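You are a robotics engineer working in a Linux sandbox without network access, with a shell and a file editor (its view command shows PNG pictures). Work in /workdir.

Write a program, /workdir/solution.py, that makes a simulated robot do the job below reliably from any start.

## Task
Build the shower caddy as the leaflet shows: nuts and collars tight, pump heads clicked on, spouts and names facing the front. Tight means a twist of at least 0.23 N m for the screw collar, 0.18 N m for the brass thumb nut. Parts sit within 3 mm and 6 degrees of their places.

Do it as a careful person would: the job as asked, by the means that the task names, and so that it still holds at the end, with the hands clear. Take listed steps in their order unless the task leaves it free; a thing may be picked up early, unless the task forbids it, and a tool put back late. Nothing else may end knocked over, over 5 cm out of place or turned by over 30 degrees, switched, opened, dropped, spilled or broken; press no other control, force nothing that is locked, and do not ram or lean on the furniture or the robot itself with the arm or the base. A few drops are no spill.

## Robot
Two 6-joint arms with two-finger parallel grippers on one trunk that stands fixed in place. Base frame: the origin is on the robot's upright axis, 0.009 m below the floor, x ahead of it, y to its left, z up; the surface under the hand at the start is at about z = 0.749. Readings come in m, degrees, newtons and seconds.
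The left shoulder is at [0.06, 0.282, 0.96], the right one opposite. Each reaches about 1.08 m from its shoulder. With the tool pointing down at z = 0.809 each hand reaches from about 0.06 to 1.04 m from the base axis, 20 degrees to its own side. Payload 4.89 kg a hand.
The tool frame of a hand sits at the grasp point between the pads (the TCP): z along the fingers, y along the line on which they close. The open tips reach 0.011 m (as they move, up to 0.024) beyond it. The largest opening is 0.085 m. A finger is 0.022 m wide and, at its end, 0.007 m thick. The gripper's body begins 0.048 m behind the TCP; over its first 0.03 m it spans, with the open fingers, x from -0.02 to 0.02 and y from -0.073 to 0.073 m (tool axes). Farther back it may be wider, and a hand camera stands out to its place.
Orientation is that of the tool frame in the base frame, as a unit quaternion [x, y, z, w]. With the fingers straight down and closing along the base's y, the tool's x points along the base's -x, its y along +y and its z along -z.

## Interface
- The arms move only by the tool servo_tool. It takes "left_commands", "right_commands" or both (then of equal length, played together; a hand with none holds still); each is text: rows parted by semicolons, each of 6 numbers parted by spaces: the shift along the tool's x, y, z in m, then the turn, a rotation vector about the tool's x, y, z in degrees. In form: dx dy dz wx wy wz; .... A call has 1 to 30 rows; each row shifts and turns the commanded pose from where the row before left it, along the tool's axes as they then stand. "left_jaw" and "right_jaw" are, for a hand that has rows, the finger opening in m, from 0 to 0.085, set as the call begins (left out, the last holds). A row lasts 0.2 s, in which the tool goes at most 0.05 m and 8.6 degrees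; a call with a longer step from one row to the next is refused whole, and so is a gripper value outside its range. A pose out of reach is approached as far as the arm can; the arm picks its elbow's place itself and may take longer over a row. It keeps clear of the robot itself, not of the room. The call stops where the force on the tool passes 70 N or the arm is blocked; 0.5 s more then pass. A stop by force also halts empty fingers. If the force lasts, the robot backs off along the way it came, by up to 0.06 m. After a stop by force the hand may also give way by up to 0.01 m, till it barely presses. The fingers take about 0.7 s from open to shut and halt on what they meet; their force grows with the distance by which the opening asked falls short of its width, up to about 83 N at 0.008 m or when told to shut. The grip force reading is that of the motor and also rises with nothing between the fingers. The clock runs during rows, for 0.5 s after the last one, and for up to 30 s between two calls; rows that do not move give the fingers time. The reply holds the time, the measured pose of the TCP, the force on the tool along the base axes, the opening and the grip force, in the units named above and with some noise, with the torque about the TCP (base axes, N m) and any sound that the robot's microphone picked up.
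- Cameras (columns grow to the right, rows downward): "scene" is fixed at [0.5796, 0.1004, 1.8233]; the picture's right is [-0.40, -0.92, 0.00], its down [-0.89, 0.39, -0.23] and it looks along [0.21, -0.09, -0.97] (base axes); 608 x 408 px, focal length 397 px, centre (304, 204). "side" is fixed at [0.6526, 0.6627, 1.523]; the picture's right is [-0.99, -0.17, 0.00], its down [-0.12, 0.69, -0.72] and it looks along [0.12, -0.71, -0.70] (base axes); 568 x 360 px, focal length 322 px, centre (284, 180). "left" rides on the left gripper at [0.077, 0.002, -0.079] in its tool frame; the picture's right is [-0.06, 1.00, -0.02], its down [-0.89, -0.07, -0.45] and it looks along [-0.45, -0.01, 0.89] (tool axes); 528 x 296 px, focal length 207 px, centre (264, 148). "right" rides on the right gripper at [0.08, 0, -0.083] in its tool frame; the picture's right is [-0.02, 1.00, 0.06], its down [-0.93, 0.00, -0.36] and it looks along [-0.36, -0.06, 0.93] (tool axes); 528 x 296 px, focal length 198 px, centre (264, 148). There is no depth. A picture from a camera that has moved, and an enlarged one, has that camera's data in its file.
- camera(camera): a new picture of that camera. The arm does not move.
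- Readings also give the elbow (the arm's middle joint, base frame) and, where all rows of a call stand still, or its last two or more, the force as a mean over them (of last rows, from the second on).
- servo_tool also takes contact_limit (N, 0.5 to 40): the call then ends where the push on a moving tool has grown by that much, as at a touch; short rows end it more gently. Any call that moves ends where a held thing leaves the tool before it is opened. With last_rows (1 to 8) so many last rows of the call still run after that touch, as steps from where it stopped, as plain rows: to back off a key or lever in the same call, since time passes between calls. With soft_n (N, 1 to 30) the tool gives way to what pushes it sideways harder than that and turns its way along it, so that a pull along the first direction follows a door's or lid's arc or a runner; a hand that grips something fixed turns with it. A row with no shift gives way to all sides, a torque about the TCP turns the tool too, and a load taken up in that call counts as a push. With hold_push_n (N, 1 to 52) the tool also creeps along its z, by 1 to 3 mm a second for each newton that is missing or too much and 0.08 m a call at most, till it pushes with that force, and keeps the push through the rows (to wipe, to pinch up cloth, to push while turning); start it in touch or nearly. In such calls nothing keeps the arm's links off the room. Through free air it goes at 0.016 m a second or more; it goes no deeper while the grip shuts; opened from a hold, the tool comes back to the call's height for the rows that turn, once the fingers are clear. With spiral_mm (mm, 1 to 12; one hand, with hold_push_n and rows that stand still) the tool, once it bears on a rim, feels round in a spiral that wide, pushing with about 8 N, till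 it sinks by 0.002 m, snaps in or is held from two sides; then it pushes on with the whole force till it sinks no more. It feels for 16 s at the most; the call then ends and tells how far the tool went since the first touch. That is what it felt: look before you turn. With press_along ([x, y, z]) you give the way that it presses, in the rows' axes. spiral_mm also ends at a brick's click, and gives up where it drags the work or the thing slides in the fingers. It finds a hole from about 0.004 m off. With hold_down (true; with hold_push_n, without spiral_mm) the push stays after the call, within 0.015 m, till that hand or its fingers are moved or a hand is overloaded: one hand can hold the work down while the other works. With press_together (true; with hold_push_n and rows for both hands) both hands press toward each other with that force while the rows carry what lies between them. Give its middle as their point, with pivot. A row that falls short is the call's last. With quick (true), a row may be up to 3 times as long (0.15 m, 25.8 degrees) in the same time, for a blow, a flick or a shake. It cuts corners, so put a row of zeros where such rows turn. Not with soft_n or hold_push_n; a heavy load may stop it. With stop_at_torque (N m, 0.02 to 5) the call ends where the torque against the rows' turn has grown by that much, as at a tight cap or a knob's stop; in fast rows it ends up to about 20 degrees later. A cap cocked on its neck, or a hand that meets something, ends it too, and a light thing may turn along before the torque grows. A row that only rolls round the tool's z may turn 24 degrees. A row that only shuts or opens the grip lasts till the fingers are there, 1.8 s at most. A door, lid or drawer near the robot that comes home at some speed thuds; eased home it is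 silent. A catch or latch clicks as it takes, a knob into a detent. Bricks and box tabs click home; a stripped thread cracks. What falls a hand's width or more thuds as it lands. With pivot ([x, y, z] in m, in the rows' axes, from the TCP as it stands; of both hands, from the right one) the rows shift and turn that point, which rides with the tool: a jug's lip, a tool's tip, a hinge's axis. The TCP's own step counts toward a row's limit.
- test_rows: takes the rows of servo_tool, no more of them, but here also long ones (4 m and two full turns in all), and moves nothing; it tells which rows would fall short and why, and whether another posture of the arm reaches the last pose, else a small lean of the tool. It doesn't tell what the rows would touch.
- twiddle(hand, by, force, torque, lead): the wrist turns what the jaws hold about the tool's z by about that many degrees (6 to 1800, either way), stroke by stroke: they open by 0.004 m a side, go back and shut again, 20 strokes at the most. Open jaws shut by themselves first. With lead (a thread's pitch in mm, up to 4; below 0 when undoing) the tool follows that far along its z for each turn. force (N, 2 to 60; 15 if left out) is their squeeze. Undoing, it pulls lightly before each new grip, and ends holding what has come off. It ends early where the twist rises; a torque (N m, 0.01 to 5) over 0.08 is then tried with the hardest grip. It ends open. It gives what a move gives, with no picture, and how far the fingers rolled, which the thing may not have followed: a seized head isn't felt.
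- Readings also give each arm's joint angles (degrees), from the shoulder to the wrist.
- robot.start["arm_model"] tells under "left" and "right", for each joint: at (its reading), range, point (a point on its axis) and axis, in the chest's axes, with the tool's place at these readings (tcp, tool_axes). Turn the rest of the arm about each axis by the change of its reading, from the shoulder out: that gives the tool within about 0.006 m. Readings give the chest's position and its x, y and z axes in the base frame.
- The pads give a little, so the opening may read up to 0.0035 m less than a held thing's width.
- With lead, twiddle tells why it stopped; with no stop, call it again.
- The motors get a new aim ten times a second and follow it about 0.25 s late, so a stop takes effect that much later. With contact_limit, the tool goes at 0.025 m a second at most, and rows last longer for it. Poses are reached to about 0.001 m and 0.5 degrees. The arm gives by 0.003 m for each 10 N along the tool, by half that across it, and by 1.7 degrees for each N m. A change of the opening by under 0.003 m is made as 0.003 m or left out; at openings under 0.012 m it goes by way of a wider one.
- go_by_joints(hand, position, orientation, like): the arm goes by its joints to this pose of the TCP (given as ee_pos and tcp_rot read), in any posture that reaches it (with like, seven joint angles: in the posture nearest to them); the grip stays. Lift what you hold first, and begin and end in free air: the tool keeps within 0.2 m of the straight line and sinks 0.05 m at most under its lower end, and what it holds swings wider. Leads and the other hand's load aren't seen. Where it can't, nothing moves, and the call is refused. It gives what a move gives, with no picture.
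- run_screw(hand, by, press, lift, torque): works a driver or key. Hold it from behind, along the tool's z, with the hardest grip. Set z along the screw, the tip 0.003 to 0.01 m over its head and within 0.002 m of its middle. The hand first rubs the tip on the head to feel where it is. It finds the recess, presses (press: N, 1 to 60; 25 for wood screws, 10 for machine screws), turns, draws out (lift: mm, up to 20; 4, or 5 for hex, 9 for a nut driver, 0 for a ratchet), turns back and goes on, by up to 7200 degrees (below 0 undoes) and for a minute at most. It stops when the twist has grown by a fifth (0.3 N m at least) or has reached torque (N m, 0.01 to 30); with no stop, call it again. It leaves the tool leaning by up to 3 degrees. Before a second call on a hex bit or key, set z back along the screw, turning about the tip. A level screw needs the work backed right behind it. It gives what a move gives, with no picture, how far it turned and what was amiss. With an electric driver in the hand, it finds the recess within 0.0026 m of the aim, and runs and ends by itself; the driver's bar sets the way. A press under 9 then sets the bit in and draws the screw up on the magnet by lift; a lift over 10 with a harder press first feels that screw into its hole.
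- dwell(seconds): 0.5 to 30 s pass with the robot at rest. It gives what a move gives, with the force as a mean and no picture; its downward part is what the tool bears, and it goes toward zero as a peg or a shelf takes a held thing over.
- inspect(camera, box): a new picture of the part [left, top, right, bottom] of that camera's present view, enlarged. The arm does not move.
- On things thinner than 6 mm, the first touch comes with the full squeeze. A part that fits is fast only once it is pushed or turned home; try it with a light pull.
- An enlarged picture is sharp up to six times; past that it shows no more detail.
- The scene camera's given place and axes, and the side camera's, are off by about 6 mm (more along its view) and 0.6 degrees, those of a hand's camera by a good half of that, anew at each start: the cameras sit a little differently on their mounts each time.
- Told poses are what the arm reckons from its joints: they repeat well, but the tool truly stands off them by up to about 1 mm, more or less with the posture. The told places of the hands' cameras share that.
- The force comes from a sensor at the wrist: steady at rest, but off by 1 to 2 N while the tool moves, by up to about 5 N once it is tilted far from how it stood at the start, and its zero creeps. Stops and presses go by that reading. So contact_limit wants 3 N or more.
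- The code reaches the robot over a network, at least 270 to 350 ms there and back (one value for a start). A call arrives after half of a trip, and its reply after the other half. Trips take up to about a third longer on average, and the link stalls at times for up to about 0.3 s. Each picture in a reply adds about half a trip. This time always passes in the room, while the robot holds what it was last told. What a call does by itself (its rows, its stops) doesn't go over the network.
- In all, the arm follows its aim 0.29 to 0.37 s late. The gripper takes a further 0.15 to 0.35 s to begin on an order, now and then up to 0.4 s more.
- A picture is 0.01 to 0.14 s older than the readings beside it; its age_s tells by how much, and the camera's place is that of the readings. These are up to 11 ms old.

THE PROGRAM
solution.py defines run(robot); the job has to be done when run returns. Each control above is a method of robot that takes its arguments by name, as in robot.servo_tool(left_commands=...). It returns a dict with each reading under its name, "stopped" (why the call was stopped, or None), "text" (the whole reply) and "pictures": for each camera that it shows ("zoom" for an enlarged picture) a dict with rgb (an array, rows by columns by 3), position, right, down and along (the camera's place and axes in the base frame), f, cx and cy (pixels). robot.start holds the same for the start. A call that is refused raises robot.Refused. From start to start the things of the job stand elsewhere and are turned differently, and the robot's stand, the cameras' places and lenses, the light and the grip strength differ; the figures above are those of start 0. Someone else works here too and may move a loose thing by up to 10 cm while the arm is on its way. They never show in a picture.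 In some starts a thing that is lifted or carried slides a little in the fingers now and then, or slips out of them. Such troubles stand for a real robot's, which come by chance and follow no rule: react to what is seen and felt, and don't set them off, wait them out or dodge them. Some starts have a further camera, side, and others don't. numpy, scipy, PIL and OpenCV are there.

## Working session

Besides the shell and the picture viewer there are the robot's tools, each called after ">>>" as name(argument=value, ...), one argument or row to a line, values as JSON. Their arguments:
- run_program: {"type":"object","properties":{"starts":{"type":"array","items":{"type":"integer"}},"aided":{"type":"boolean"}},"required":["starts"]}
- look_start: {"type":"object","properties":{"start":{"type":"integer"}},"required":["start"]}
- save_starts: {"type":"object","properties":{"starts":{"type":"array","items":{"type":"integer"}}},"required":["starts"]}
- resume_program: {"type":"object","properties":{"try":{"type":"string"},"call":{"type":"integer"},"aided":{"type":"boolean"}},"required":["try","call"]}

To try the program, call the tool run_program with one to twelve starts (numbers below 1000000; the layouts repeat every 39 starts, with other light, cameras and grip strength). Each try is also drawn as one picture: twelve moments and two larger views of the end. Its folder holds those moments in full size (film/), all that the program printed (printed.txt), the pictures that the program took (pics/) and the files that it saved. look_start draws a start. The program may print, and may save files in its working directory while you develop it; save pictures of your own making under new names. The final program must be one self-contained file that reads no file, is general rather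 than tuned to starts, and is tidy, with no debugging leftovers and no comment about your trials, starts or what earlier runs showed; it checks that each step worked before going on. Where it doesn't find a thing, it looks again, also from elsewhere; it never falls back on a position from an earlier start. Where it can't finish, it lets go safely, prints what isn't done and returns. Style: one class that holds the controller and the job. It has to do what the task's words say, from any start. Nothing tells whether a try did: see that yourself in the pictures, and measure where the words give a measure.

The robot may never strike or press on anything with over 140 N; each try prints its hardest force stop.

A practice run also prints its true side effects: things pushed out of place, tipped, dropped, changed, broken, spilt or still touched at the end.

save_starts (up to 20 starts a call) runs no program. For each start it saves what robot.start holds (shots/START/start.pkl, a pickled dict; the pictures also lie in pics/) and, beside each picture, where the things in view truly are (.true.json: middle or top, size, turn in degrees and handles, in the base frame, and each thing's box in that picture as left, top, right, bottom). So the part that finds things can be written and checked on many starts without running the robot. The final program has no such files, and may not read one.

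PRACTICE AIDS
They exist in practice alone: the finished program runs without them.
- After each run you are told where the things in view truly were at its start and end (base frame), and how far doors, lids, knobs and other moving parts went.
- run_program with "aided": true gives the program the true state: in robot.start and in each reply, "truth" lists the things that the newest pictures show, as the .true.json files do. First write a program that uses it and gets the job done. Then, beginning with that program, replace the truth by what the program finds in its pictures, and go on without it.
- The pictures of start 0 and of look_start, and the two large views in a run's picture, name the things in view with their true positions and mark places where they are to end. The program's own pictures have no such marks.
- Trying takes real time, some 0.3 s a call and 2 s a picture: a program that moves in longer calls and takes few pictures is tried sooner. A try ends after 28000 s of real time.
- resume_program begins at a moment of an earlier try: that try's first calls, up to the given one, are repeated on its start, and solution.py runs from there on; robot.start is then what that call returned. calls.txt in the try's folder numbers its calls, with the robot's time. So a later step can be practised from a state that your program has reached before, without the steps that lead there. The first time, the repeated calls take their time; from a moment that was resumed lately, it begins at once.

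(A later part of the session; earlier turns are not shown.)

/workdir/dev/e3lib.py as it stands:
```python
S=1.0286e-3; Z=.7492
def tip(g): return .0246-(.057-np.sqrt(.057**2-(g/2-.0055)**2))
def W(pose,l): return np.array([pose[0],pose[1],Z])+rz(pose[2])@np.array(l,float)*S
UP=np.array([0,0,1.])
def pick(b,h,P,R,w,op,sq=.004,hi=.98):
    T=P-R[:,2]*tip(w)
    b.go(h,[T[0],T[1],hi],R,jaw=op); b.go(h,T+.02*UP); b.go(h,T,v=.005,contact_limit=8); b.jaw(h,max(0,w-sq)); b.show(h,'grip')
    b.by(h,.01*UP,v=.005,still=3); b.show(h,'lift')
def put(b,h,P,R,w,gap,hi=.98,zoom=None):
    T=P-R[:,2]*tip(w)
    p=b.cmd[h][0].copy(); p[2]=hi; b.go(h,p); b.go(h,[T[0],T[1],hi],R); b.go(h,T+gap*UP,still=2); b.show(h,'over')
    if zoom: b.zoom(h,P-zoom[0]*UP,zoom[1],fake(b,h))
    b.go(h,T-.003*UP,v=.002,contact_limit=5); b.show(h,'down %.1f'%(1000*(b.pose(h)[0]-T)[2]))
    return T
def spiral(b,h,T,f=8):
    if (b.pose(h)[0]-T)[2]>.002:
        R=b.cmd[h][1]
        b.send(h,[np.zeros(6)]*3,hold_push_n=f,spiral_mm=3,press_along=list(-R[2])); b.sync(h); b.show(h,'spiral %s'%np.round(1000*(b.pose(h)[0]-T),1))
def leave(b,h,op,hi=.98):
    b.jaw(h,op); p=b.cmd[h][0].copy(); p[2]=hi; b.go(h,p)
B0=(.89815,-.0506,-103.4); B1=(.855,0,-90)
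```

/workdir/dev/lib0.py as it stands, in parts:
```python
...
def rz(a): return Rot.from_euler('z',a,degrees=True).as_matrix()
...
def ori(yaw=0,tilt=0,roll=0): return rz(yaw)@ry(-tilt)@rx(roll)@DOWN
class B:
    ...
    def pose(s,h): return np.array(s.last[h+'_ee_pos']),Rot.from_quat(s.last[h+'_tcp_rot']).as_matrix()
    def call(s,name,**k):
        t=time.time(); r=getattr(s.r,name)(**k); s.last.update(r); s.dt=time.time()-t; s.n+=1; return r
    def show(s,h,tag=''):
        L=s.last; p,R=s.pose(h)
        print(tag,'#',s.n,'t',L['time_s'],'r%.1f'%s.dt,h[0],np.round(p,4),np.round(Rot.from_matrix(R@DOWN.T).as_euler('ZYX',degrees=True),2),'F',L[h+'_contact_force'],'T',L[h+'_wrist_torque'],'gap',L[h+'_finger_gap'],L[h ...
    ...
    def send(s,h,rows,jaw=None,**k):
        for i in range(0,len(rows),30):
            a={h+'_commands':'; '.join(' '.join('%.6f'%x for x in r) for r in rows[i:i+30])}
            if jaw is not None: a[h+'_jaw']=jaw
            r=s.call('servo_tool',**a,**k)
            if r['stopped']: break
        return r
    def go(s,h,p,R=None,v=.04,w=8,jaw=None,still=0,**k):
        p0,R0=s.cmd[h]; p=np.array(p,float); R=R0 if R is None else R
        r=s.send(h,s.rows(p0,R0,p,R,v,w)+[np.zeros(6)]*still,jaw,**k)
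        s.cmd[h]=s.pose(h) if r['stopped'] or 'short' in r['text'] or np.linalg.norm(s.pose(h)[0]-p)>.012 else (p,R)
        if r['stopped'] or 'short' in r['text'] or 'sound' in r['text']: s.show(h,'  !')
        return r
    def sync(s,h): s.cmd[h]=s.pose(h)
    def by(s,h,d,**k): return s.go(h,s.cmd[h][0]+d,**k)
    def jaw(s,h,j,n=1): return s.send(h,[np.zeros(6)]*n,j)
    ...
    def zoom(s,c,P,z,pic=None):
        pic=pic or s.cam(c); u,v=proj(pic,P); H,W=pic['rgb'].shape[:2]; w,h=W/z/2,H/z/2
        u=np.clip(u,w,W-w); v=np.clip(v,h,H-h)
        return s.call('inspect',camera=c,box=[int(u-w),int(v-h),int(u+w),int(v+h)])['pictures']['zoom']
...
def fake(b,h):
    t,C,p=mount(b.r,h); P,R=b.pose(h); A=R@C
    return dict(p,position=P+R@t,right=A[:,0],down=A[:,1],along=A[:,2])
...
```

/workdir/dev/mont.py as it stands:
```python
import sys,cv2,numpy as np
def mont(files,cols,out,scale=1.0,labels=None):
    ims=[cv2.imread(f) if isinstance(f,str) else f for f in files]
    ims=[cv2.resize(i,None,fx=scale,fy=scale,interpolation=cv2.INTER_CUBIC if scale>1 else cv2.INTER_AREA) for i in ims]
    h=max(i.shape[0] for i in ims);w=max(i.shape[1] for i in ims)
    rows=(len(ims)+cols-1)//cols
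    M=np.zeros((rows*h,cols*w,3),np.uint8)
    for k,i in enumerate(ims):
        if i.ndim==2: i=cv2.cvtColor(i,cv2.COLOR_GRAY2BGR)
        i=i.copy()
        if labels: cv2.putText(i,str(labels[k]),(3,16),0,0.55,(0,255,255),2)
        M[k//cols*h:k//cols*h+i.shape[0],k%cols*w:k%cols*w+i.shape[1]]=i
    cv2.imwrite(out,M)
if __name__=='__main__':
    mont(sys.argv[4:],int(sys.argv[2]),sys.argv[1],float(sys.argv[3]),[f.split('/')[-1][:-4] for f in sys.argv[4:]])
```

```bash
cd /workdir; R=$(ls -d runs/* | tail -1); echo $R; cut -c1-330 $R/log.txt | grep -v '^  !.*as much as was asked'; python3 dev/mont.py view/a.png 4 .85 $R/pics/*zoom.png
```

```text
runs/006_start0
  ! # 2 t 5.6 r2.2 r [ 0.8835 -0.0607  0.937 ] [72.75 -0.18 -0.14] F [0.2, 0.1, 0.2] T [-0.01, 0.0, -0.01] gap 0.0224 0.0 elb 1.1 ['right hand out of reach, approached as far as the arm can: row 10 (row 10: joint 3 at its end (1 is at the shoulder); short by 0.018 m and 4.0 degrees)']
grip # 5 t 12.4 r2.6 r [ 0.8967 -0.0505  0.7811] [75.46 -0.18 -0.14] F [1.1, 0.5, 2.9] T [-0.13, 0.03, 1.63] gap 0.0104 82.3 elb 18.4 []
lift # 6 t 14.6 r2.8 r [ 0.8965 -0.0508  0.7812] [ 7.342e+01 -7.000e-02  9.000e-02] F [-0.7, 0.7, -21.8] T [-0.06, 0.0, 0.35] gap 0.0099 83.1 elb 18.3 []
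over # 10 t 20.5 r2.3 r [8.533e-01 3.000e-04 7.876e-01] [9.016e+01 8.000e-02 8.000e-02] F [0.3, 0.6, -26.6] T [-0.07, 0.12, -0.01] gap 0.0099 83.2 elb 29.2 []
down 0.3 # 11 t 22.7 r2.2 r [ 0.8545 -0.      0.7813] [ 9.016e+01 -8.000e-02 -8.000e-02] F [-0.3, 0.0, -25.4] T [0.08, 0.06, 0.06] gap 0.0099 82.8 elb 29.3 ['stopped in row 6 (right hand): the force on the tool changed by as much as was asked']
grip # 17 t 35.5 r2.2 r [ 0.6347 -0.0275  0.7791] [85.06  0.24 -0.09] F [0.3, 0.5, 0.3] T [-0.06, 0.02, 0.03] gap 0.0371 24.4 elb 88.4 []
lift # 18 t 37.7 r2.3 r [ 0.6342 -0.0275  0.7884] [85.06  0.24 -0.09] F [0.2, 0.4, -0.1] T [-0.06, 0.0, 0.0] gap 0.0371 24.4 elb 88.2 []
over # 21 t 42.7 r1.7 r [8.286e-01 2.000e-04 7.969e-01] [89.92 -0.   -0.16] F [0.2, 0.5, -0.3] T [-0.07, -0.02, 0.01] gap 0.0371 24.7 elb 39.5 []
down 5.2 # 23 t 45.4 r2.6 r [0.8286 0.0011 0.7909] [90.    0.49 -0.32] F [0.0, 0.1, 0.0] T [-0.01, -0.04, 0.03] gap 0.0371 24.9 elb 39.3 ['stopped in row 6 (right hand): the force on the tool changed by as much as was asked']
spiral [0.9 2.5 0.6] # 24 t 52.1 r9.2 r [0.8301 0.0025 0.7863] [90.16 -0.81  0.16] F [-1.6, -0.6, 1.4] T [0.03, -0.05, -0.01] gap 0.0371 24.5 elb 39.0 ['the right tool went since the first touch: [0.0014, 0.0016, -0.0049]', 'stopped in row 3 (right hand): it sank and bears again, or is held from two sides; the commanded pose is 
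grip # 31 t 68.2 r1.8 l [0.8232 0.2222 0.8802] [-79.06 -15.04   0.19] F [0.9, 1.1, 1.3] T [-0.05, 0.14, -0.04] gap 0.0221 12.0 elb 70.4 []
lift # 32 t 70.4 r2.5 l [0.8235 0.2223 0.8901] [-79.05 -14.95   0.12] F [1.4, 1.3, -0.5] T [-0.15, 0.19, -0.06] gap 0.0221 12.7 elb 69.8 []
over # 35 t 76.7 r2.7 l [0.8781 0.0035 0.9043] [-30.04 -14.85   0.06] F [0.4, 0.6, -0.4] T [-0.08, 0.05, -0.05] gap 0.0221 12.3 elb 41.6 []
down 1.6 # 37 t 80.5 r4.7 l [0.8783 0.0036 0.8873] [-30.08 -14.98   0.1 ] F [0.5, 0.6, 1.2] T [-0.09, 0.02, -0.04] gap 0.0221 12.0 elb 42.9 ['stopped in row 11 (left hand): the force on the tool changed by as much as was asked']
grip # 43 t 91.4 r1.4 l [0.954  0.3363 0.879 ] [-31.13 -15.14   0.04] F [1.0, 0.0, 0.0] T [-0.01, 0.13, -0.03] gap 0.0224 10.5 elb 48.6 []
lift # 44 t 93.6 r2.7 l [0.9546 0.3359 0.889 ] [-31.13 -15.14   0.04] F [1.5, -0.2, -1.1] T [0.03, 0.17, -0.06] gap 0.0224 10.2 elb 47.7 []
  ! # 46 t 98.7 r4.5 l [ 0.8811 -0.0438  1.0187] [-30.08 -15.44   0.1 ] F [1.1, 0.8, -0.9] T [-0.11, 0.14, -0.06] gap 0.0224 10.3 elb 4.1 ['left hand out of reach, approached as far as the arm can: row 11 (row 11: joint 3 at its end (1 is at the shoulder); short by 0.026 m and 0.0 degrees)']
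over # 47 t 100.6 r2.7 l [ 0.8782 -0.0694  0.9039] [-30.19 -15.44   0.12] F [1.1, 0.7, -1.0] T [-0.09, 0.14, -0.07] gap 0.0224 9.6 elb 25.6 []
down 0.3 # 49 t 104.4 r4.5 l [ 0.878  -0.0688  0.886 ] [-3.006e+01 -1.547e+01 -1.000e-02] F [1.0, 1.8, 3.2] T [-0.19, 0.16, -0.09] gap 0.0224 10.3 elb 27.7 []
grip # 55 t 117.3 r2.4 l [0.7983 0.3793 0.8802] [-6.905e+01 -1.504e+01  3.000e-02] F [0.7, 0.8, 0.4] T [-0.06, 0.08, -0.03] gap 0.0221 13.0 elb 80.9 []
lift # 56 t 119.5 r2.6 l [0.7983 0.3794 0.8897] [-6.905e+01 -1.504e+01  3.000e-02] F [0.5, 0.3, -0.5] T [0.0, 0.06, -0.02] gap 0.0221 13.2 elb 80.4 []
  ! # 58 t 123.7 r2.7 l [0.8697 0.1059 1.0206] [-33.87 -14.79  -0.06] F [1.0, 1.0, 0.6] T [-0.11, 0.14, -0.06] gap 0.02 0.0 elb 46.5 ['heard: thud', 'stopped in row 8 (left hand): the held thing left the tool; the commanded pose is now the measured one']
over # 59 t 125.8 r1.8 l [0.8783 0.0758 0.9031] [-33.87 -14.79  -0.06] F [1.4, 1.1, -0.3] T [-0.15, 0.16, -0.08] gap 0.02 0.1 elb 51.8 []
down -2.6 # 61 t 129.5 r2.1 l [0.8783 0.0757 0.8831] [-33.87 -14.79  -0.06] F [0.7, 0.0, 0.6] T [0.02, 0.1, -0.03] gap 0.02 0.1 elb 53.0 []
grip # 68 t 145.5 r1.6 r [ 0.74   -0.1233  0.7843] [9.908e+01 1.600e-01 1.000e-02] F [-0.2, 0.4, 1.7] T [-0.31, 0.04, -0.03] gap 0.0432 30.3 elb 78.5 []
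lift # 69 t 147.7 r2.4 r [ 0.7395 -0.1236  0.7943] [ 9.908e+01  4.100e-01 -5.000e-02] F [0.6, 0.3, -2.0] T [-0.11, 0.03, 0.0] gap 0.0432 30.2 elb 78.3 []
  ! # 71 t 151.5 r2.1 r [ 0.8769 -0.0396  0.9247] [90.65  0.25 -0.4 ] F [0.3, 0.5, -2.0] T [-0.11, -0.01, 0.01] gap 0.0432 30.2 elb 4.9 ['right hand out of reach, approached as far as the arm can: row 5 (row 5: joint 3 at its end (1 is at the shoulder); short by 0.008 m and 0.0 degrees)']
over # 72 t 153.3 r1.7 r [ 0.8818 -0.0371  0.911 ] [90.65 -0.24 -0.57] F [0.0, 0.3, -1.6] T [-0.1, -0.02, 0.0] gap 0.0432 30.3 elb 2.8 []
down 1.6 # 74 t 158.4 r6.3 r [ 0.8838 -0.0369  0.8826] [90.4   0.16 -0.32] F [1.4, 0.9, -0.8] T [-0.22, -0.02, -0.18] gap 0.0432 30.2 elb 9.1 ['stopped in row 17 (right hand): the force on the tool changed by as much as was asked']
  ! # 76 t 161.4 r0.8 r [ 0.8824 -0.0382  0.911 ] [90.41 -0.24 -0.57] F [0.3, 0.2, 0.0] T [-0.02, 0.01, 0.0] gap 0.0595 0.1 elb 2.5 ['right hand out of reach, approached as far as the arm can: row 2 (row 2: joint 3 at its end (1 is at the shoulder); short by 0.029 m and 0.0 degrees)']
grip # 80 t 171.2 r2.0 r [ 0.6245 -0.2342  0.7775] [2.028e+01 1.100e-01 2.000e-02] F [0.2, 0.3, 0.1] T [-0.06, -0.02, 0.0] gap 0.0248 24.0 elb 107.6 []
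lift # 81 t 173.5 r2.4 r [ 0.6247 -0.2342  0.7867] [2.028e+01 1.100e-01 2.000e-02] F [0.5, 0.7, -0.4] T [-0.09, 0.04, 0.0] gap 0.0248 23.8 elb 107.4 []
over # 85 t 179.9 r2.0 r [ 0.8842 -0.1281  0.9158] [2.028e+01 1.100e-01 2.000e-02] F [-0.2, 0.4, -0.3] T [-0.07, -0.05, -0.01] gap 0.0248 23.8 elb 29.9 []
down 5.9 # 87 t 183.4 r4.6 r [ 0.8847 -0.1286  0.8996] [20.28  0.    0.  ] F [0.4, 0.5, 1.0] T [-0.11, -0.05, 0.01] gap 0.0248 23.9 elb 31.8 ['stopped in row 10 (right hand): the force on the tool changed by as much as was asked']
end # 90 t 186.0 r2.3 r [ 0.8847 -0.1286  0.8996] [20.39  0.    0.  ] F [0.1, 0.3, 0.8] T [-0.11, -0.03, 0.0] gap 0.0248 24.4 elb 31.8 []
```

View /workdir/view/a.png

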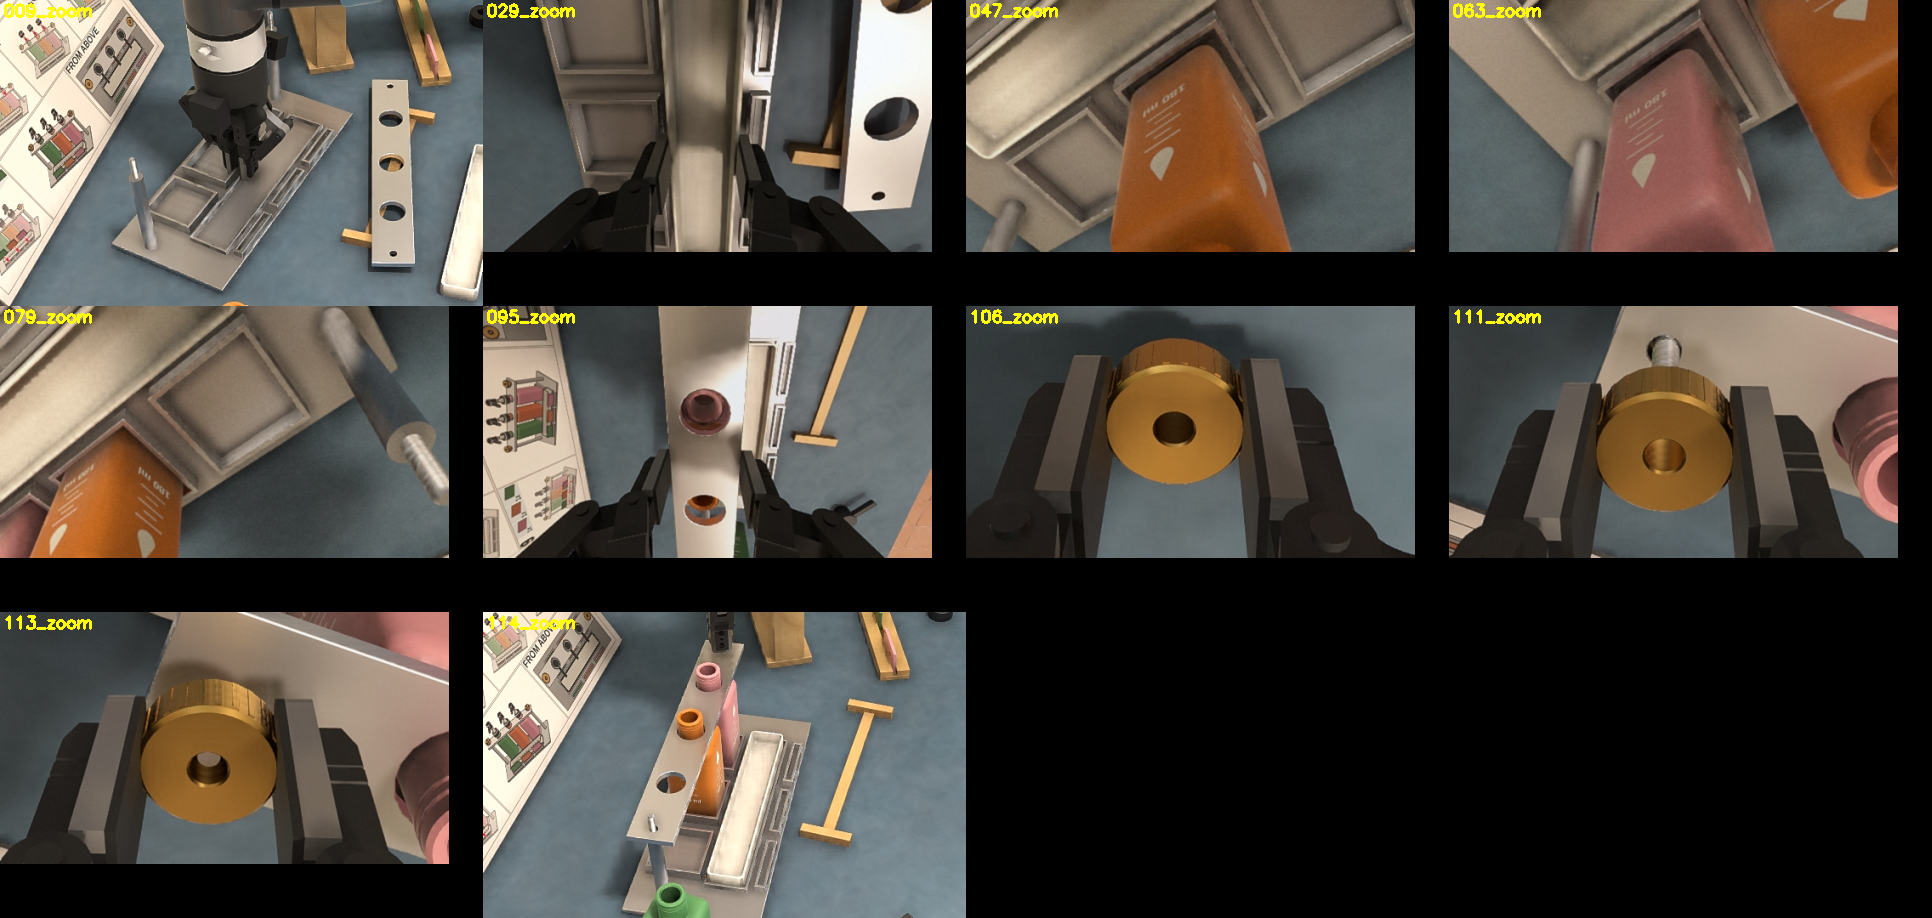

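```bash
cd /workdir
cat > dev/e4.py <<'E'
def run(robot):
    b=B(robot); h='right'
    b.by(h,-.001*UP,still=3); b.show(h,'press')
    for i in range(3):
        p,R=b.cmd[h]; b.go(h,p,rz(-50)@R,w=20,still=3); b.show(h,'turn50')
    b.zoom(h,b.pose(h)[0]-.02*UP,4,fake(b,h))
    for j in range(2):
        b.jaw(h,.034); b.show(h,'open')
        b.send(h,[[0,0,0,0,0,-22]]*10); b.show(h,'back'); b.jaw(h,.021); b.show(h,'shut')
        b.send(h,[[0,0,0,0,0,22]]*10+[np.zeros(6)]*3,stop_at_torque=.12); b.show(h,'fwd')
        b.zoom(h,b.pose(h)[0]-.02*UP,4,fake(b,h))
    b.call('twiddle',hand=h,by=1800,lead=1,torque=.25); b.show(h,'tw')
    b.zoom(h,b.pose(h)[0]-.02*UP,4,fake(b,h))
    b.call('dwell',seconds=.5); b.show(h,'end')
E
cat dev/lib0.py dev/e3lib.py dev/e4.py > solution.py
```

```text
(no output)
```

>>> resume_program(
  try="006_start0",
  call=90,
)

```text
start 0: the program ran to its end; ended at 282 s after 18 calls; force stops 0; side effects: none; picture: runs/007_start0/film.png
truly, at the start (base frame, m): caddy base middle [0.898, -0.05, 0.816], turned -103.0 degrees; green caddy bottle middle [0.801, 0.374, 0.813], turned 141.0 degrees; dip tube pump middle [0.847, -0.282, 0.832], turned -121.0 degrees; green name plate middle [0.738, -0.358, 0.77], turned -71.0 degrees; orange caddy bottle middle [0.825, 0.216, 0.813], turned -49.0 degrees; dip tube pump middle [0.869, -0.334, 0.832], turned 146.0 degrees; orange name plate middle [0.765, -0.439, 0.77], turned -71.0 degrees; pink caddy bottle middle [0.96, 0.333, 0.813], turned -91.0 degrees; dip tube pump middle [0.891, -0.386, 0.832], turned 96.0 degrees; pink name plate middle [0.711, -0.277, 0.77], turned 109.0 degrees; lock plate middle [0.734, -0.087, 0.764], turned -81.0 degrees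; white drip tray middle [0.635, -0.028, 0.758], turned -95.0 degrees; screw collar middle [0.727, 0.182, 0.757], turned -94.0 degrees; pump head middle [0.665, 0.134, 0.759], turned -39.0 degrees; screw collar middle [0.655, -0.388, 0.757], turned -75.0 degrees; pump head middle [0.659, 0.233, 0.759], turned -88.0 degrees
truly, at the end (base frame, m): caddy base middle [0.855, 0.001, 0.816], turned -90.0 degrees; green caddy bottle middle [0.845, 0.205, 0.813], turned 171.0 degrees; dip tube pump middle [0.847, -0.282, 0.832], turned -121.0 degrees; green name plate middle [0.738, -0.358, 0.77], turned -71.0 degrees; orange caddy bottle middle [0.883, 0.0, 0.82], turned 0.0 degrees; dip tube pump middle [0.869, -0.334, 0.832], turned 146.0 degrees; pink caddy bottle middle [0.883, -0.072, 0.82], turned -90.0 degrees; dip tube pump middle [0.891, -0.386, 0.832], turned 96.0 degrees; pink name plate middle [0.711, -0.277, 0.77], turned 109.0 degrees; lock plate middle [0.883, 0.001, 0.861], turned -90.0 degrees; white drip tray middle [0.83, 0.002, 0.766], turned -90.0 degrees; screw collar middle [0.727, 0.182, 0.757], turned -94.0 degrees; pump head middle [0.665, 0.134, 0.759], turned -39.0 degrees; screw collar middle [0.655, -0.388, 0.757], turned -75.0 degrees; pump head middle [0.659, 0.233, 0.759], turned -88.0 degrees; screw collar middle [0.777, 0.275, 0.757], turned -77.0 degrees
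```

```bash
cd /workdir; R=$(ls -d runs/* | tail -1); echo $R; cut -c1-630 $R/log.txt; tail -3 $R/calls.txt
```

```text
runs/007_start0
press # 1 t 187.7 r2.7 r [ 0.8845 -0.1284  0.8996] [ 2.017e+01  2.000e-02 -1.100e-01] F [3.1, 0.2, 2.0] T [-0.18, -0.05, 0.01] gap 0.0248 24.2 elb 32.1 []
turn50 # 2 t 189.9 r3.9 r [ 0.8843 -0.1294  0.8996] [-30.27  -0.42  -0.24] F [1.2, -2.4, 2.1] T [-0.18, -0.02, 0.01] gap 0.0248 23.8 elb 32.5 []
turn50 # 3 t 192.1 r3.7 r [ 0.8837 -0.1298  0.8993] [-8.018e+01 -7.000e-02 -9.000e-02] F [-1.9, -2.2, 0.8] T [-0.14, 0.0, 0.0] gap 0.0248 23.1 elb 32.3 []
turn50 # 4 t 194.3 r3.8 r [ 0.8829 -0.1295  0.8992] [-1.3046e+02 -2.6000e-01  1.0000e-02] F [-3.0, -4.1, 1.4] T [-0.13, 0.17, 0.01] gap 0.0248 23.7 elb 32.5 []
open # 6 t 196.7 r2.6 r [ 0.8829 -0.1296  0.8992] [-1.3046e+02 -2.6000e-01  1.0000e-02] F [0.6, 0.6, 0.3] T [-0.09, 0.05, -0.01] gap 0.0339 0.0 elb 32.6 []
back # 7 t 199.6 r2.0 r [ 0.884  -0.1285  0.8989] [ 9.016e+01 -8.000e-02 -8.000e-02] F [0.3, 0.3, 0.2] T [-0.02, 0.03, -0.01] gap 0.0344 0.1 elb 32.6 []
shut # 8 t 201.8 r1.9 r [ 0.8835 -0.1286  0.8989] [89.92  0.    0.  ] F [-2.3, -1.8, 0.3] T [-0.06, -0.01, -0.01] gap 0.0256 32.2 elb 32.5 []
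fwd # 9 t 205.8 r5.9 r [ 0.8832 -0.129   0.8982] [-130.2    -0.31   -0.14] F [-2.0, -2.3, 0.1] T [-0.11, -0.01, 0.01] gap 0.0256 31.5 elb 31.9 []
open # 11 t 207.9 r2.0 r [ 0.8837 -0.1281  0.8995] [-1.2984e+02  1.0000e-01 -2.1000e-01] F [0.3, 0.2, -0.4] T [-0.02, 0.03, -0.01] gap 0.0344 0.5 elb 32.3 []
back # 12 t 210.8 r2.0 r [ 0.8839 -0.1285  0.8992] [ 9.032e+01 -8.000e-02 -8.000e-02] F [0.6, 0.5, 0.1] T [-0.07, 0.07, -0.01] gap 0.0344 0.0 elb 32.5 []
shut # 13 t 212.4 r1.6 r [ 0.8834 -0.1285  0.8993] [90.16 -0.16 -0.  ] F [-0.3, 0.8, 0.0] T [-0.11, 0.0, -0.01] gap 0.0256 32.5 elb 32.5 []
fwd # 14 t 216.1 r5.5 r [ 0.8834 -0.1291  0.8984] [-130.1    -0.2     0.16] F [-2.6, -2.2, -0.1] T [-0.08, -0.06, 0.01] gap 0.0256 31.8 elb 32.3 []
tw # 16 t 280.2 r64.7 r [ 0.883  -0.129   0.8962] [-1.4001e+02  3.0000e-02  2.5000e-01] F [0.0, 0.5, 0.0] T [-0.08, -0.03, 0.0] gap 0.0381 0.0 elb 33.4 ['fingers rolled: 910.0', 'strokes: 6']
end # 18 t 282.2 r1.0 r [ 0.883  -0.1289  0.8962] [-1.4001e+02  3.0000e-02  2.5000e-01] F [0.0, 0.4, -0.1] T [-0.05, -0.04, 0.0] gap 0.0381 0.0 elb 33.4 []
106 280.2 s twiddle
107 280.7 s inspect
108 282.2 s dwell
```

```bash
cd /workdir; R=$(ls -d runs/* | tail -1); ls $R/pics | tr '\n' ' '; python3 dev/mont.py view/a.png 4 .85 $(ls $R/pics/*zoom.png | tail -4)
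cat > dev/e5.py <<'E'
def run(robot):
    b=B(robot); h='right'
    b.jaw(h,.0); b.show(h,'shut')
    for i in range(3):
        b.send(h,[[0,0,0,0,0,1]]*10,stop_at_torque=.1); b.show(h,'tq'); b.call('dwell',seconds=.5); b.show(h,'  rest')
    b.jaw(h,.04); b.sync(h); b.by(h,.05*UP)
    pick(b,h,np.array([.847,-.282,Z+119*S]),ori(20),13*S,.035,hi=.96)
    b.zoom(h,b.pose(h)[0]-.02*UP,4,fake(b,h))
    p=b.cmd[h][0].copy(); p[2]=1.02; b.go(h,p)
    b.zoom(h,b.pose(h)[0]-.06*UP,2,fake(b,h))
    b.go(h,[.847,-.282,.8965]); b.jaw(h,.035); b.by(h,.04*UP)
    pick(b,h,np.array([.847,-.282,Z+120*S]),ori(20,15),13*S,.035,hi=.95)
    T=put(b,h,W(B1,[70,28,129+8.5]),ori(20,15),13*S,.11,hi=1.03,zoom=(.05,2)); spiral(b,h,T); b.zoom(h,b.pose(h)[0]-.02*UP,3,fake(b,h)); leave(b,h,.035,.97)
    b.zoom(h,W(B1,[70,28,140]),3,fake(b,h))
    pick(b,h,np.array([.655,-.388,Z+5*S]),ori(20,15),31*S,.05,hi=.96)
    b.zoom(h,b.pose(h)[0]-.02*UP,4,fake(b,h))
    P=W(B1,[70,28,125])
    T=put(b,h,P,ori(110,15),31*S,.052,hi=.97,zoom=(-.04,3)); b.zoom(h,b.pose(h)[0]-.02*UP,3,fake(b,h))
    b.by(h,-.001*UP,still=3); b.show(h,'press')
    def turn(a,step,**k):
        p,R=b.cmd[h]; n=int(np.ceil(abs(a)/step)); w=R.T@UP*a/n
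        c=R[:,2]*tip(31*S)
        r=b.send(h,[np.r_[0,0,0,w]]*n+[np.zeros(6)]*2,pivot=list(R.T@c),**k)
        if r['stopped']: b.sync(h)
        else: b.cmd[h]=(p+c-rz(a)@c,rz(a)@R)
        b.show(h,'turn %d'%a); return r['stopped']
    for i in range(8):
        if turn(-180,8.5,stop_at_torque=.12): break
        b.jaw(h,.04); turn(180,25,quick=True); b.by(h,-.001*UP); b.jaw(h,.026); b.zoom(h,b.pose(h)[0]-.02*UP,3,fake(b,h))
    b.call('dwell',seconds=.5); b.show(h,'end')
E
cat dev/lib0.py dev/e3lib.py dev/e5.py > solution.py
```

```text
122_zoom.json 122_zoom.png 128_zoom.json 128_zoom.png 134_zoom.json 134_zoom.png 137_zoom.json 137_zoom.png 
```

View /workdir/view/a.png

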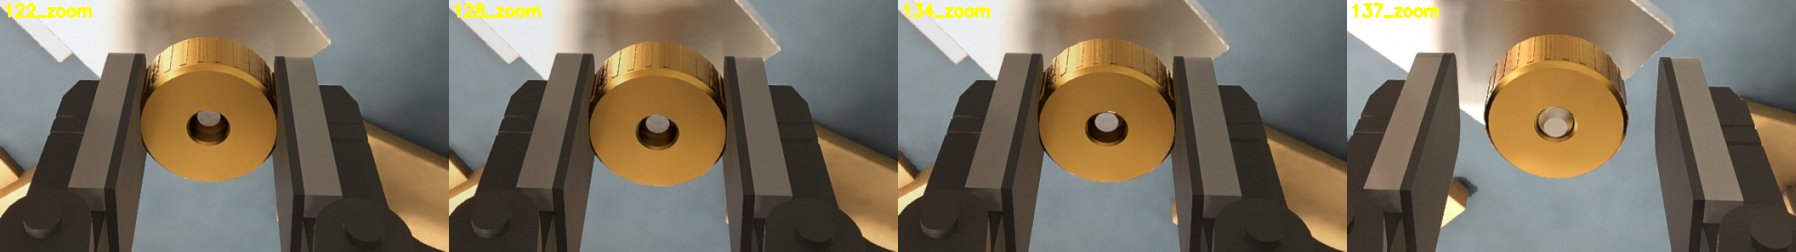

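```bash
cd /workdir; python3 - <<'E'
s=open('dev/e5.py').read()
old=s[s.index("    b.jaw(h,.0); b.show"):s.index("    b.jaw(h,.04); b.sync")]
new='''    Z6=[np.zeros(6)]
    for j in range(4):
        b.send(h,Z6*2+[[0,0,0,0,0,-25]]*12,.036,quick=True); b.show(h,'back')
        r=b.send(h,Z6*3+[[0,0,.00006,0,0,300/13]]*13,.021,stop_at_torque=.12); b.show(h,'fwd')
        if r['stopped']: break
    b.call('dwell',seconds=.5); b.show(h,'  rest'); b.jaw(h,0,3); b.show(h,'hard')
    for i in range(8):
        b.send(h,[[0,0,0,0,0,2]]+Z6*3); b.show(h,'2deg')
        if b.last['right_wrist_torque'][2]>.35: break
    b.zoom(h,b.pose(h)[0]-.02*UP,4,fake(b,h))
'''
open('dev/e5.py','w').write(s.replace(old,new))
E
cat dev/lib0.py dev/e3lib.py dev/e5.py > solution.py
```

```text
(no output)
```

>>> resume_program(
  try="007_start0",
  call=108,
)

```text
start 0: the program ran to its end; ended at 518 s after 91 calls; force stops 0; side effects: caddy collar is still touched; picture: runs/008_start0/film.png
truly, at the start (base frame, m): caddy base middle [0.898, -0.05, 0.816], turned -103.0 degrees; green caddy bottle middle [0.801, 0.374, 0.813], turned 141.0 degrees; dip tube pump middle [0.847, -0.282, 0.832], turned -121.0 degrees; green name plate middle [0.738, -0.358, 0.77], turned -71.0 degrees; orange caddy bottle middle [0.825, 0.216, 0.813], turned -49.0 degrees; dip tube pump middle [0.869, -0.334, 0.832], turned 146.0 degrees; orange name plate middle [0.765, -0.439, 0.77], turned -71.0 degrees; pink caddy bottle middle [0.96, 0.333, 0.813], turned -91.0 degrees; dip tube pump middle [0.891, -0.386, 0.832], turned 96.0 degrees; pink name plate middle [0.711, -0.277, 0.77], turned 109.0 degrees; lock plate middle [0.734, -0.087, 0.764], turned -81.0 degrees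; white drip tray middle [0.635, -0.028, 0.758], turned -95.0 degrees; screw collar middle [0.727, 0.182, 0.757], turned -94.0 degrees; pump head middle [0.665, 0.134, 0.759], turned -39.0 degrees; screw collar middle [0.655, -0.388, 0.757], turned -75.0 degrees; pump head middle [0.659, 0.233, 0.759], turned -88.0 degrees
truly, at the end (base frame, m): caddy base middle [0.854, 0.001, 0.816], turned -90.0 degrees; green caddy bottle middle [0.845, 0.205, 0.813], turned 171.0 degrees; dip tube pump middle [0.884, -0.071, 0.848], turned -109.0 degrees; green name plate middle [0.738, -0.358, 0.77], turned -71.0 degrees; orange caddy bottle middle [0.883, 0.0, 0.82], turned 0.0 degrees; pink caddy bottle middle [0.883, -0.071, 0.82], turned -88.0 degrees; dip tube pump middle [0.891, -0.386, 0.832], turned 96.0 degrees; pink name plate middle [0.711, -0.277, 0.77], turned 109.0 degrees; lock plate middle [0.883, 0.0, 0.861], turned -90.0 degrees; white drip tray middle [0.829, 0.002, 0.766], turned -90.0 degrees; screw collar middle [0.727, 0.182, 0.757], turned -94.0 degrees; pump head middle [0.665, 0.134, 0.759], turned -39.0 degrees; screw collar middle [0.884, -0.071, 0.882], turned 173.0 degrees; pump head middle [0.659, 0.233, 0.759], turned -88.0 degrees; screw collar middle [0.777, 0.275, 0.757], turned -77.0 degrees; pump head middle [0.684, 0.34, 0.759], turned -71.0 degrees
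```

```bash
cd /workdir; R=$(ls -d runs/* | tail -1); echo $R; cut -c1-330 $R/log.txt | grep -v '^  !.*as much as was asked' | sed 's/e+0[0-9]//g'; tail -1 $R/calls.txt;  python3 dev/mont.py view/a.png 4 .85 $R/pics/*zoom.png
```

```text
runs/008_start0
back # 1 t 286.0 r3.0 r [ 0.8829 -0.1284  0.896 ] [1.5996 4.9000e-01 1.5000e-01] F [0.5, 1.0, -0.1] T [-0.15, 0.02, 0.02] gap 0.0352 0.1 elb 33.9 []
fwd # 2 t 290.9 r8.8 r [ 0.8833 -0.1292  0.8949] [-1.4023  7.0000e-02  1.5000e-01] F [1.0, 0.3, 0.4] T [0.12, 0.1, 0.02] gap 0.0256 32.5 elb 33.4 []
back # 3 t 295.1 r4.3 r [ 0.8834 -0.1291  0.8947] [ 1.5983  2.3000e-01 -4.0000e-02] F [0.6, 0.5, -0.3] T [-0.06, 0.06, 0.02] gap 0.0365 0.0 elb 33.8 []
fwd # 4 t 300.1 r8.8 r [ 0.8834 -0.1288  0.8939] [-1.4012 -4.0000e-02  1.1000e-01] F [0.9, 0.9, 0.0] T [0.08, 0.09, 0.0] gap 0.0256 31.4 elb 33.3 []
back # 5 t 304.4 r4.4 r [ 0.8832 -0.1287  0.8936] [159.83   0.38   0.17] F [0.2, 0.5, -0.3] T [-0.08, 0.0, 0.02] gap 0.0365 0.0 elb 33.9 []
fwd # 6 t 309.3 r8.9 r [ 0.8834 -0.129   0.8927] [-109.95   -0.2     0.28] F [0.0, 0.5, -0.2] T [-0.16, -0.28, -0.11] gap 0.0256 32.8 elb 33.5 ['stopped in row 16 (right hand): the torque grew by the amount asked; the commanded pose is now the measured one']
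  rest # 7 t 310.6 r2.7 r [ 0.8834 -0.129   0.8927] [-109.7    -0.2     0.28] F [-0.2, 0.1, -0.2] T [-0.24, -0.18, -0.03] gap 0.0256 32.8 elb 33.6 []
hard # 8 t 312.7 r4.0 r [ 0.8834 -0.1289  0.8927] [-109.7    -0.13    0.19] F [-2.5, 0.1, 1.3] T [0.16, -0.04, -0.01] gap 0.0256 79.5 elb 33.5 []
2deg # 9 t 314.4 r3.4 r [ 0.8834 -0.1289  0.8927] [-111.44   -0.35    0.31] F [2.1, -0.9, 0.2] T [0.11, 0.38, 0.05] gap 0.0256 79.3 elb 33.4 []
2deg # 10 t 316.1 r3.4 r [ 0.8834 -0.1289  0.8927] [-113.26   -0.28    0.22] F [0.7, 1.5, 0.2] T [-0.41, -0.48, 0.16] gap 0.0256 79.3 elb 33.3 []
2deg # 11 t 317.9 r3.5 r [ 0.8832 -0.129   0.8927] [-115.16   -0.38    0.17] F [-5.5, 0.6, 1.4] T [0.26, 0.01, 0.09] gap 0.0256 79.8 elb 33.2 []
2deg # 12 t 319.7 r3.6 r [ 0.8826 -0.1293  0.8928] [-117.33   -0.53    0.21] F [-6.8, 2.1, 2.5] T [-0.14, -0.19, 0.17] gap 0.0256 78.9 elb 33.2 []
2deg # 13 t 321.5 r3.4 r [ 0.8824 -0.1294  0.8927] [-1.1933 -2.6000e-01 -2.0000e-02] F [-2.8, -3.8, 0.1] T [0.14, 0.69, 0.08] gap 0.0256 79.0 elb 33.3 []
2deg # 14 t 323.2 r3.4 r [ 0.8826 -0.1294  0.8927] [-121.18   -0.56   -0.18] F [-9.1, -0.4, 0.4] T [0.23, 0.11, 0.05] gap 0.0256 78.9 elb 32.4 []
2deg # 15 t 325.1 r3.5 r [ 0.8826 -0.1294  0.8926] [-1.2313 -3.6000e-01 -6.0000e-02] F [-8.1, -1.5, 0.4] T [0.31, 0.18, 0.08] gap 0.0256 79.6 elb 32.8 []
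2deg # 16 t 326.8 r3.4 r [ 0.8826 -0.1294  0.8926] [-125.23   -0.41   -0.21] F [-0.4, -3.5, 0.2] T [-0.05, 0.27, 0.22] gap 0.0256 78.6 elb 32.6 []
grip # 23 t 340.4 r1.6 r [ 0.8462 -0.2813  0.8968] [19.7   0.06 -0.34] F [0.1, 0.6, -0.1] T [-0.06, -0.03, 0.02] gap 0.0131 28.2 elb 59.4 []
lift # 24 t 342.6 r2.5 r [ 0.8459 -0.2815  0.9067] [19.7   0.06 -0.34] F [-0.2, 0.8, -0.4] T [-0.13, -0.07, 0.01] gap 0.0131 28.1 elb 58.7 []
grip # 34 t 356.9 r2.3 r [ 0.8407 -0.2832  0.8963] [ 19.77 -14.66  -0.22] F [0.0, 0.0, -0.1] T [0.0, -0.05, 0.04] gap 0.0128 29.8 elb 77.1 []
lift # 35 t 359.2 r2.5 r [ 0.8404 -0.2834  0.9064] [ 19.77 -14.66  -0.22] F [0.3, 0.4, -1.3] T [-0.04, -0.06, 0.02] gap 0.0128 29.2 elb 76.6 []
over # 38 t 366.5 r2.6 r [ 0.8777 -0.0739  1.0239] [ 19.77 -14.66  -0.22] F [0.2, 0.3, -1.0] T [-0.04, -0.05, 0.05] gap 0.0128 29.7 elb 39.6 []
down 2.1 # 41 t 380.3 r10.7 r [ 0.8774 -0.0736  0.9165] [ 19.77 -14.66  -0.22] F [0.1, 0.2, -0.8] T [-0.02, -0.04, 0.05] gap 0.0128 29.6 elb 50.9 ['stopped in row 27 (right hand): the force on the tool changed by as much as was asked']
spiral [ 1.   2.6 -7.8] # 42 t 398.1 r43.2 r [ 0.8788 -0.0716  0.9066] [ 20.14 -15.25  -0.26] F [-6.6, -5.6, 7.8] T [-0.02, -0.04, 0.05] gap 0.0128 29.4 elb 51.5 ['the right tool went since the first touch: [0.0018, 0.0021, -0.0073]']
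grip # 50 t 413.3 r2.6 r [ 0.6517 -0.3875  0.7748] [ 20.1  -15.17  -0.  ] F [-1.3, -1.3, 3.8] T [0.04, -0.13, 0.05] gap 0.0323 32.4 elb 118.5 []
lift # 51 t 415.5 r2.9 r [ 0.6514 -0.3875  0.7824] [ 20.1  -15.17  -0.  ] F [-0.3, 0.0, -0.8] T [0.0, -0.1, 0.03] gap 0.0323 32.8 elb 118.5 []
  ! # 54 t 421.8 r5.2 r [ 0.8854 -0.0798  0.9659] [109.11 -15.1   -0.4 ] F [0.4, -0.1, -0.5] T [0.04, 0.02, 0.06] gap 0.0323 31.9 elb 1.2 ['right hand out of reach, approached as far as the arm can: row 12 (row 12: joint 3 at its end (1 is at the shoulder); short by 0.005 m and 1.0 degrees)']
over # 55 t 423.3 r1.9 r [ 0.8855 -0.078   0.9532] [109.09 -15.13  -0.24] F [0.3, 0.1, -0.4] T [0.01, 0.01, 0.05] gap 0.0323 32.3 elb 9.7 []
down 15.3 # 57 t 429.3 r8.3 r [ 0.8854 -0.0774  0.9159] [109.17 -15.18  -0.34] F [0.1, -0.1, -0.1] T [0.03, -0.02, 0.03] gap 0.0323 31.1 elb 20.6 ['stopped in row 23 (right hand): the force on the tool changed by as much as was asked']
press # 59 t 431.6 r3.8 r [ 0.8854 -0.0773  0.9155] [109.2  -15.31  -0.53] F [0.2, 0.3, 0.9] T [0.02, -0.01, 0.03] gap 0.0323 31.5 elb 20.8 []
turn -180 # 60 t 438.3 r17.8 r [ 0.8818 -0.0654  0.9154] [-70.87 -15.17  -0.5 ] F [-0.2, 0.5, 0.6] T [-0.09, -0.05, -0.03] gap 0.0323 31.0 elb 5.2 []
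turn 180 # 62 t 443.0 r2.2 r [ 0.8853 -0.0778  0.9151] [108.96 -15.42  -0.43] F [0.4, 0.3, -0.2] T [-0.04, 0.02, 0.02] gap 0.0403 0.0 elb 21.4 []
turn -180 # 66 t 454.0 r22.5 r [ 0.8816 -0.0659  0.9134] [-70.95 -14.97  -0.62] F [-0.2, 0.0, -0.4] T [-0.08, 0.15, -0.02] gap 0.0317 47.5 elb 3.8 []
turn 180 # 68 t 459.5 r2.3 r [ 0.8858 -0.0773  0.9139] [108.93 -15.54  -0.2 ] F [0.1, -0.1, -0.3] T [0.06, -0.01, 0.05] gap 0.0408 0.0 elb 20.4 []
turn -180 # 72 t 470.2 r19.3 r [ 0.8819 -0.0657  0.9124] [-71.2  -15.04  -0.68] F [-0.3, -0.5, -0.4] T [-0.16, 0.03, 0.01] gap 0.032 48.3 elb 1.2 []
turn 180 # 74 t 475.8 r2.2 r [ 0.8853 -0.0774  0.9124] [108.83 -15.28  -0.23] F [0.2, 0.2, -0.7] T [0.0, 0.0, 0.04] gap 0.0408 0.0 elb 21.0 []
turn -180 # 78 t 488.4 r25.6 r [ 0.8824 -0.0655  0.9112] [-71.21 -14.97  -0.59] F [-0.7, 0.5, -3.3] T [-0.14, 0.02, -0.02] gap 0.0317 48.1 elb 4.4 []
turn 180 # 80 t 494.1 r2.1 r [ 0.8856 -0.0778  0.9117] [108.77 -15.61  -0.28] F [0.1, -0.1, -0.4] T [0.04, -0.01, 0.03] gap 0.0408 0.0 elb 21.5 []
turn -180 # 84 t 505.7 r21.2 r [ 0.8821 -0.0659  0.9096] [-71.51 -15.02  -0.8 ] F [-0.9, 1.3, -3.0] T [-0.18, -0.07, -0.02] gap 0.032 47.8 elb 1.2 []
turn 180 # 86 t 511.4 r2.3 r [ 0.8861 -0.0776  0.9106] [ 1.0831 -1.5570  4.0000e-02] F [0.1, 0.6, -0.4] T [-0.06, -0.03, 0.05] gap 0.0408 0.1 elb 20.7 []
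turn -180 # 90 t 516.8 r4.7 r [ 0.8831 -0.0778  0.9099] [ 8.149 -1.548  1.000e-02] F [1.5, 0.3, -0.8] T [0.08, 0.02, -0.21] gap 0.0317 48.2 elb 39.1 ['stopped in row 5 (right hand): the torque grew by the amount asked; the commanded pose is now the measured one']
end # 91 t 518.1 r2.8 r [ 0.883  -0.0776  0.9099] [ 8.181 -1.540  4.000e-02] F [0.6, 0.3, -0.5] T [0.04, 0.03, -0.14] gap 0.0317 48.4 elb 39.0 []
199 518.1 s dwell
```

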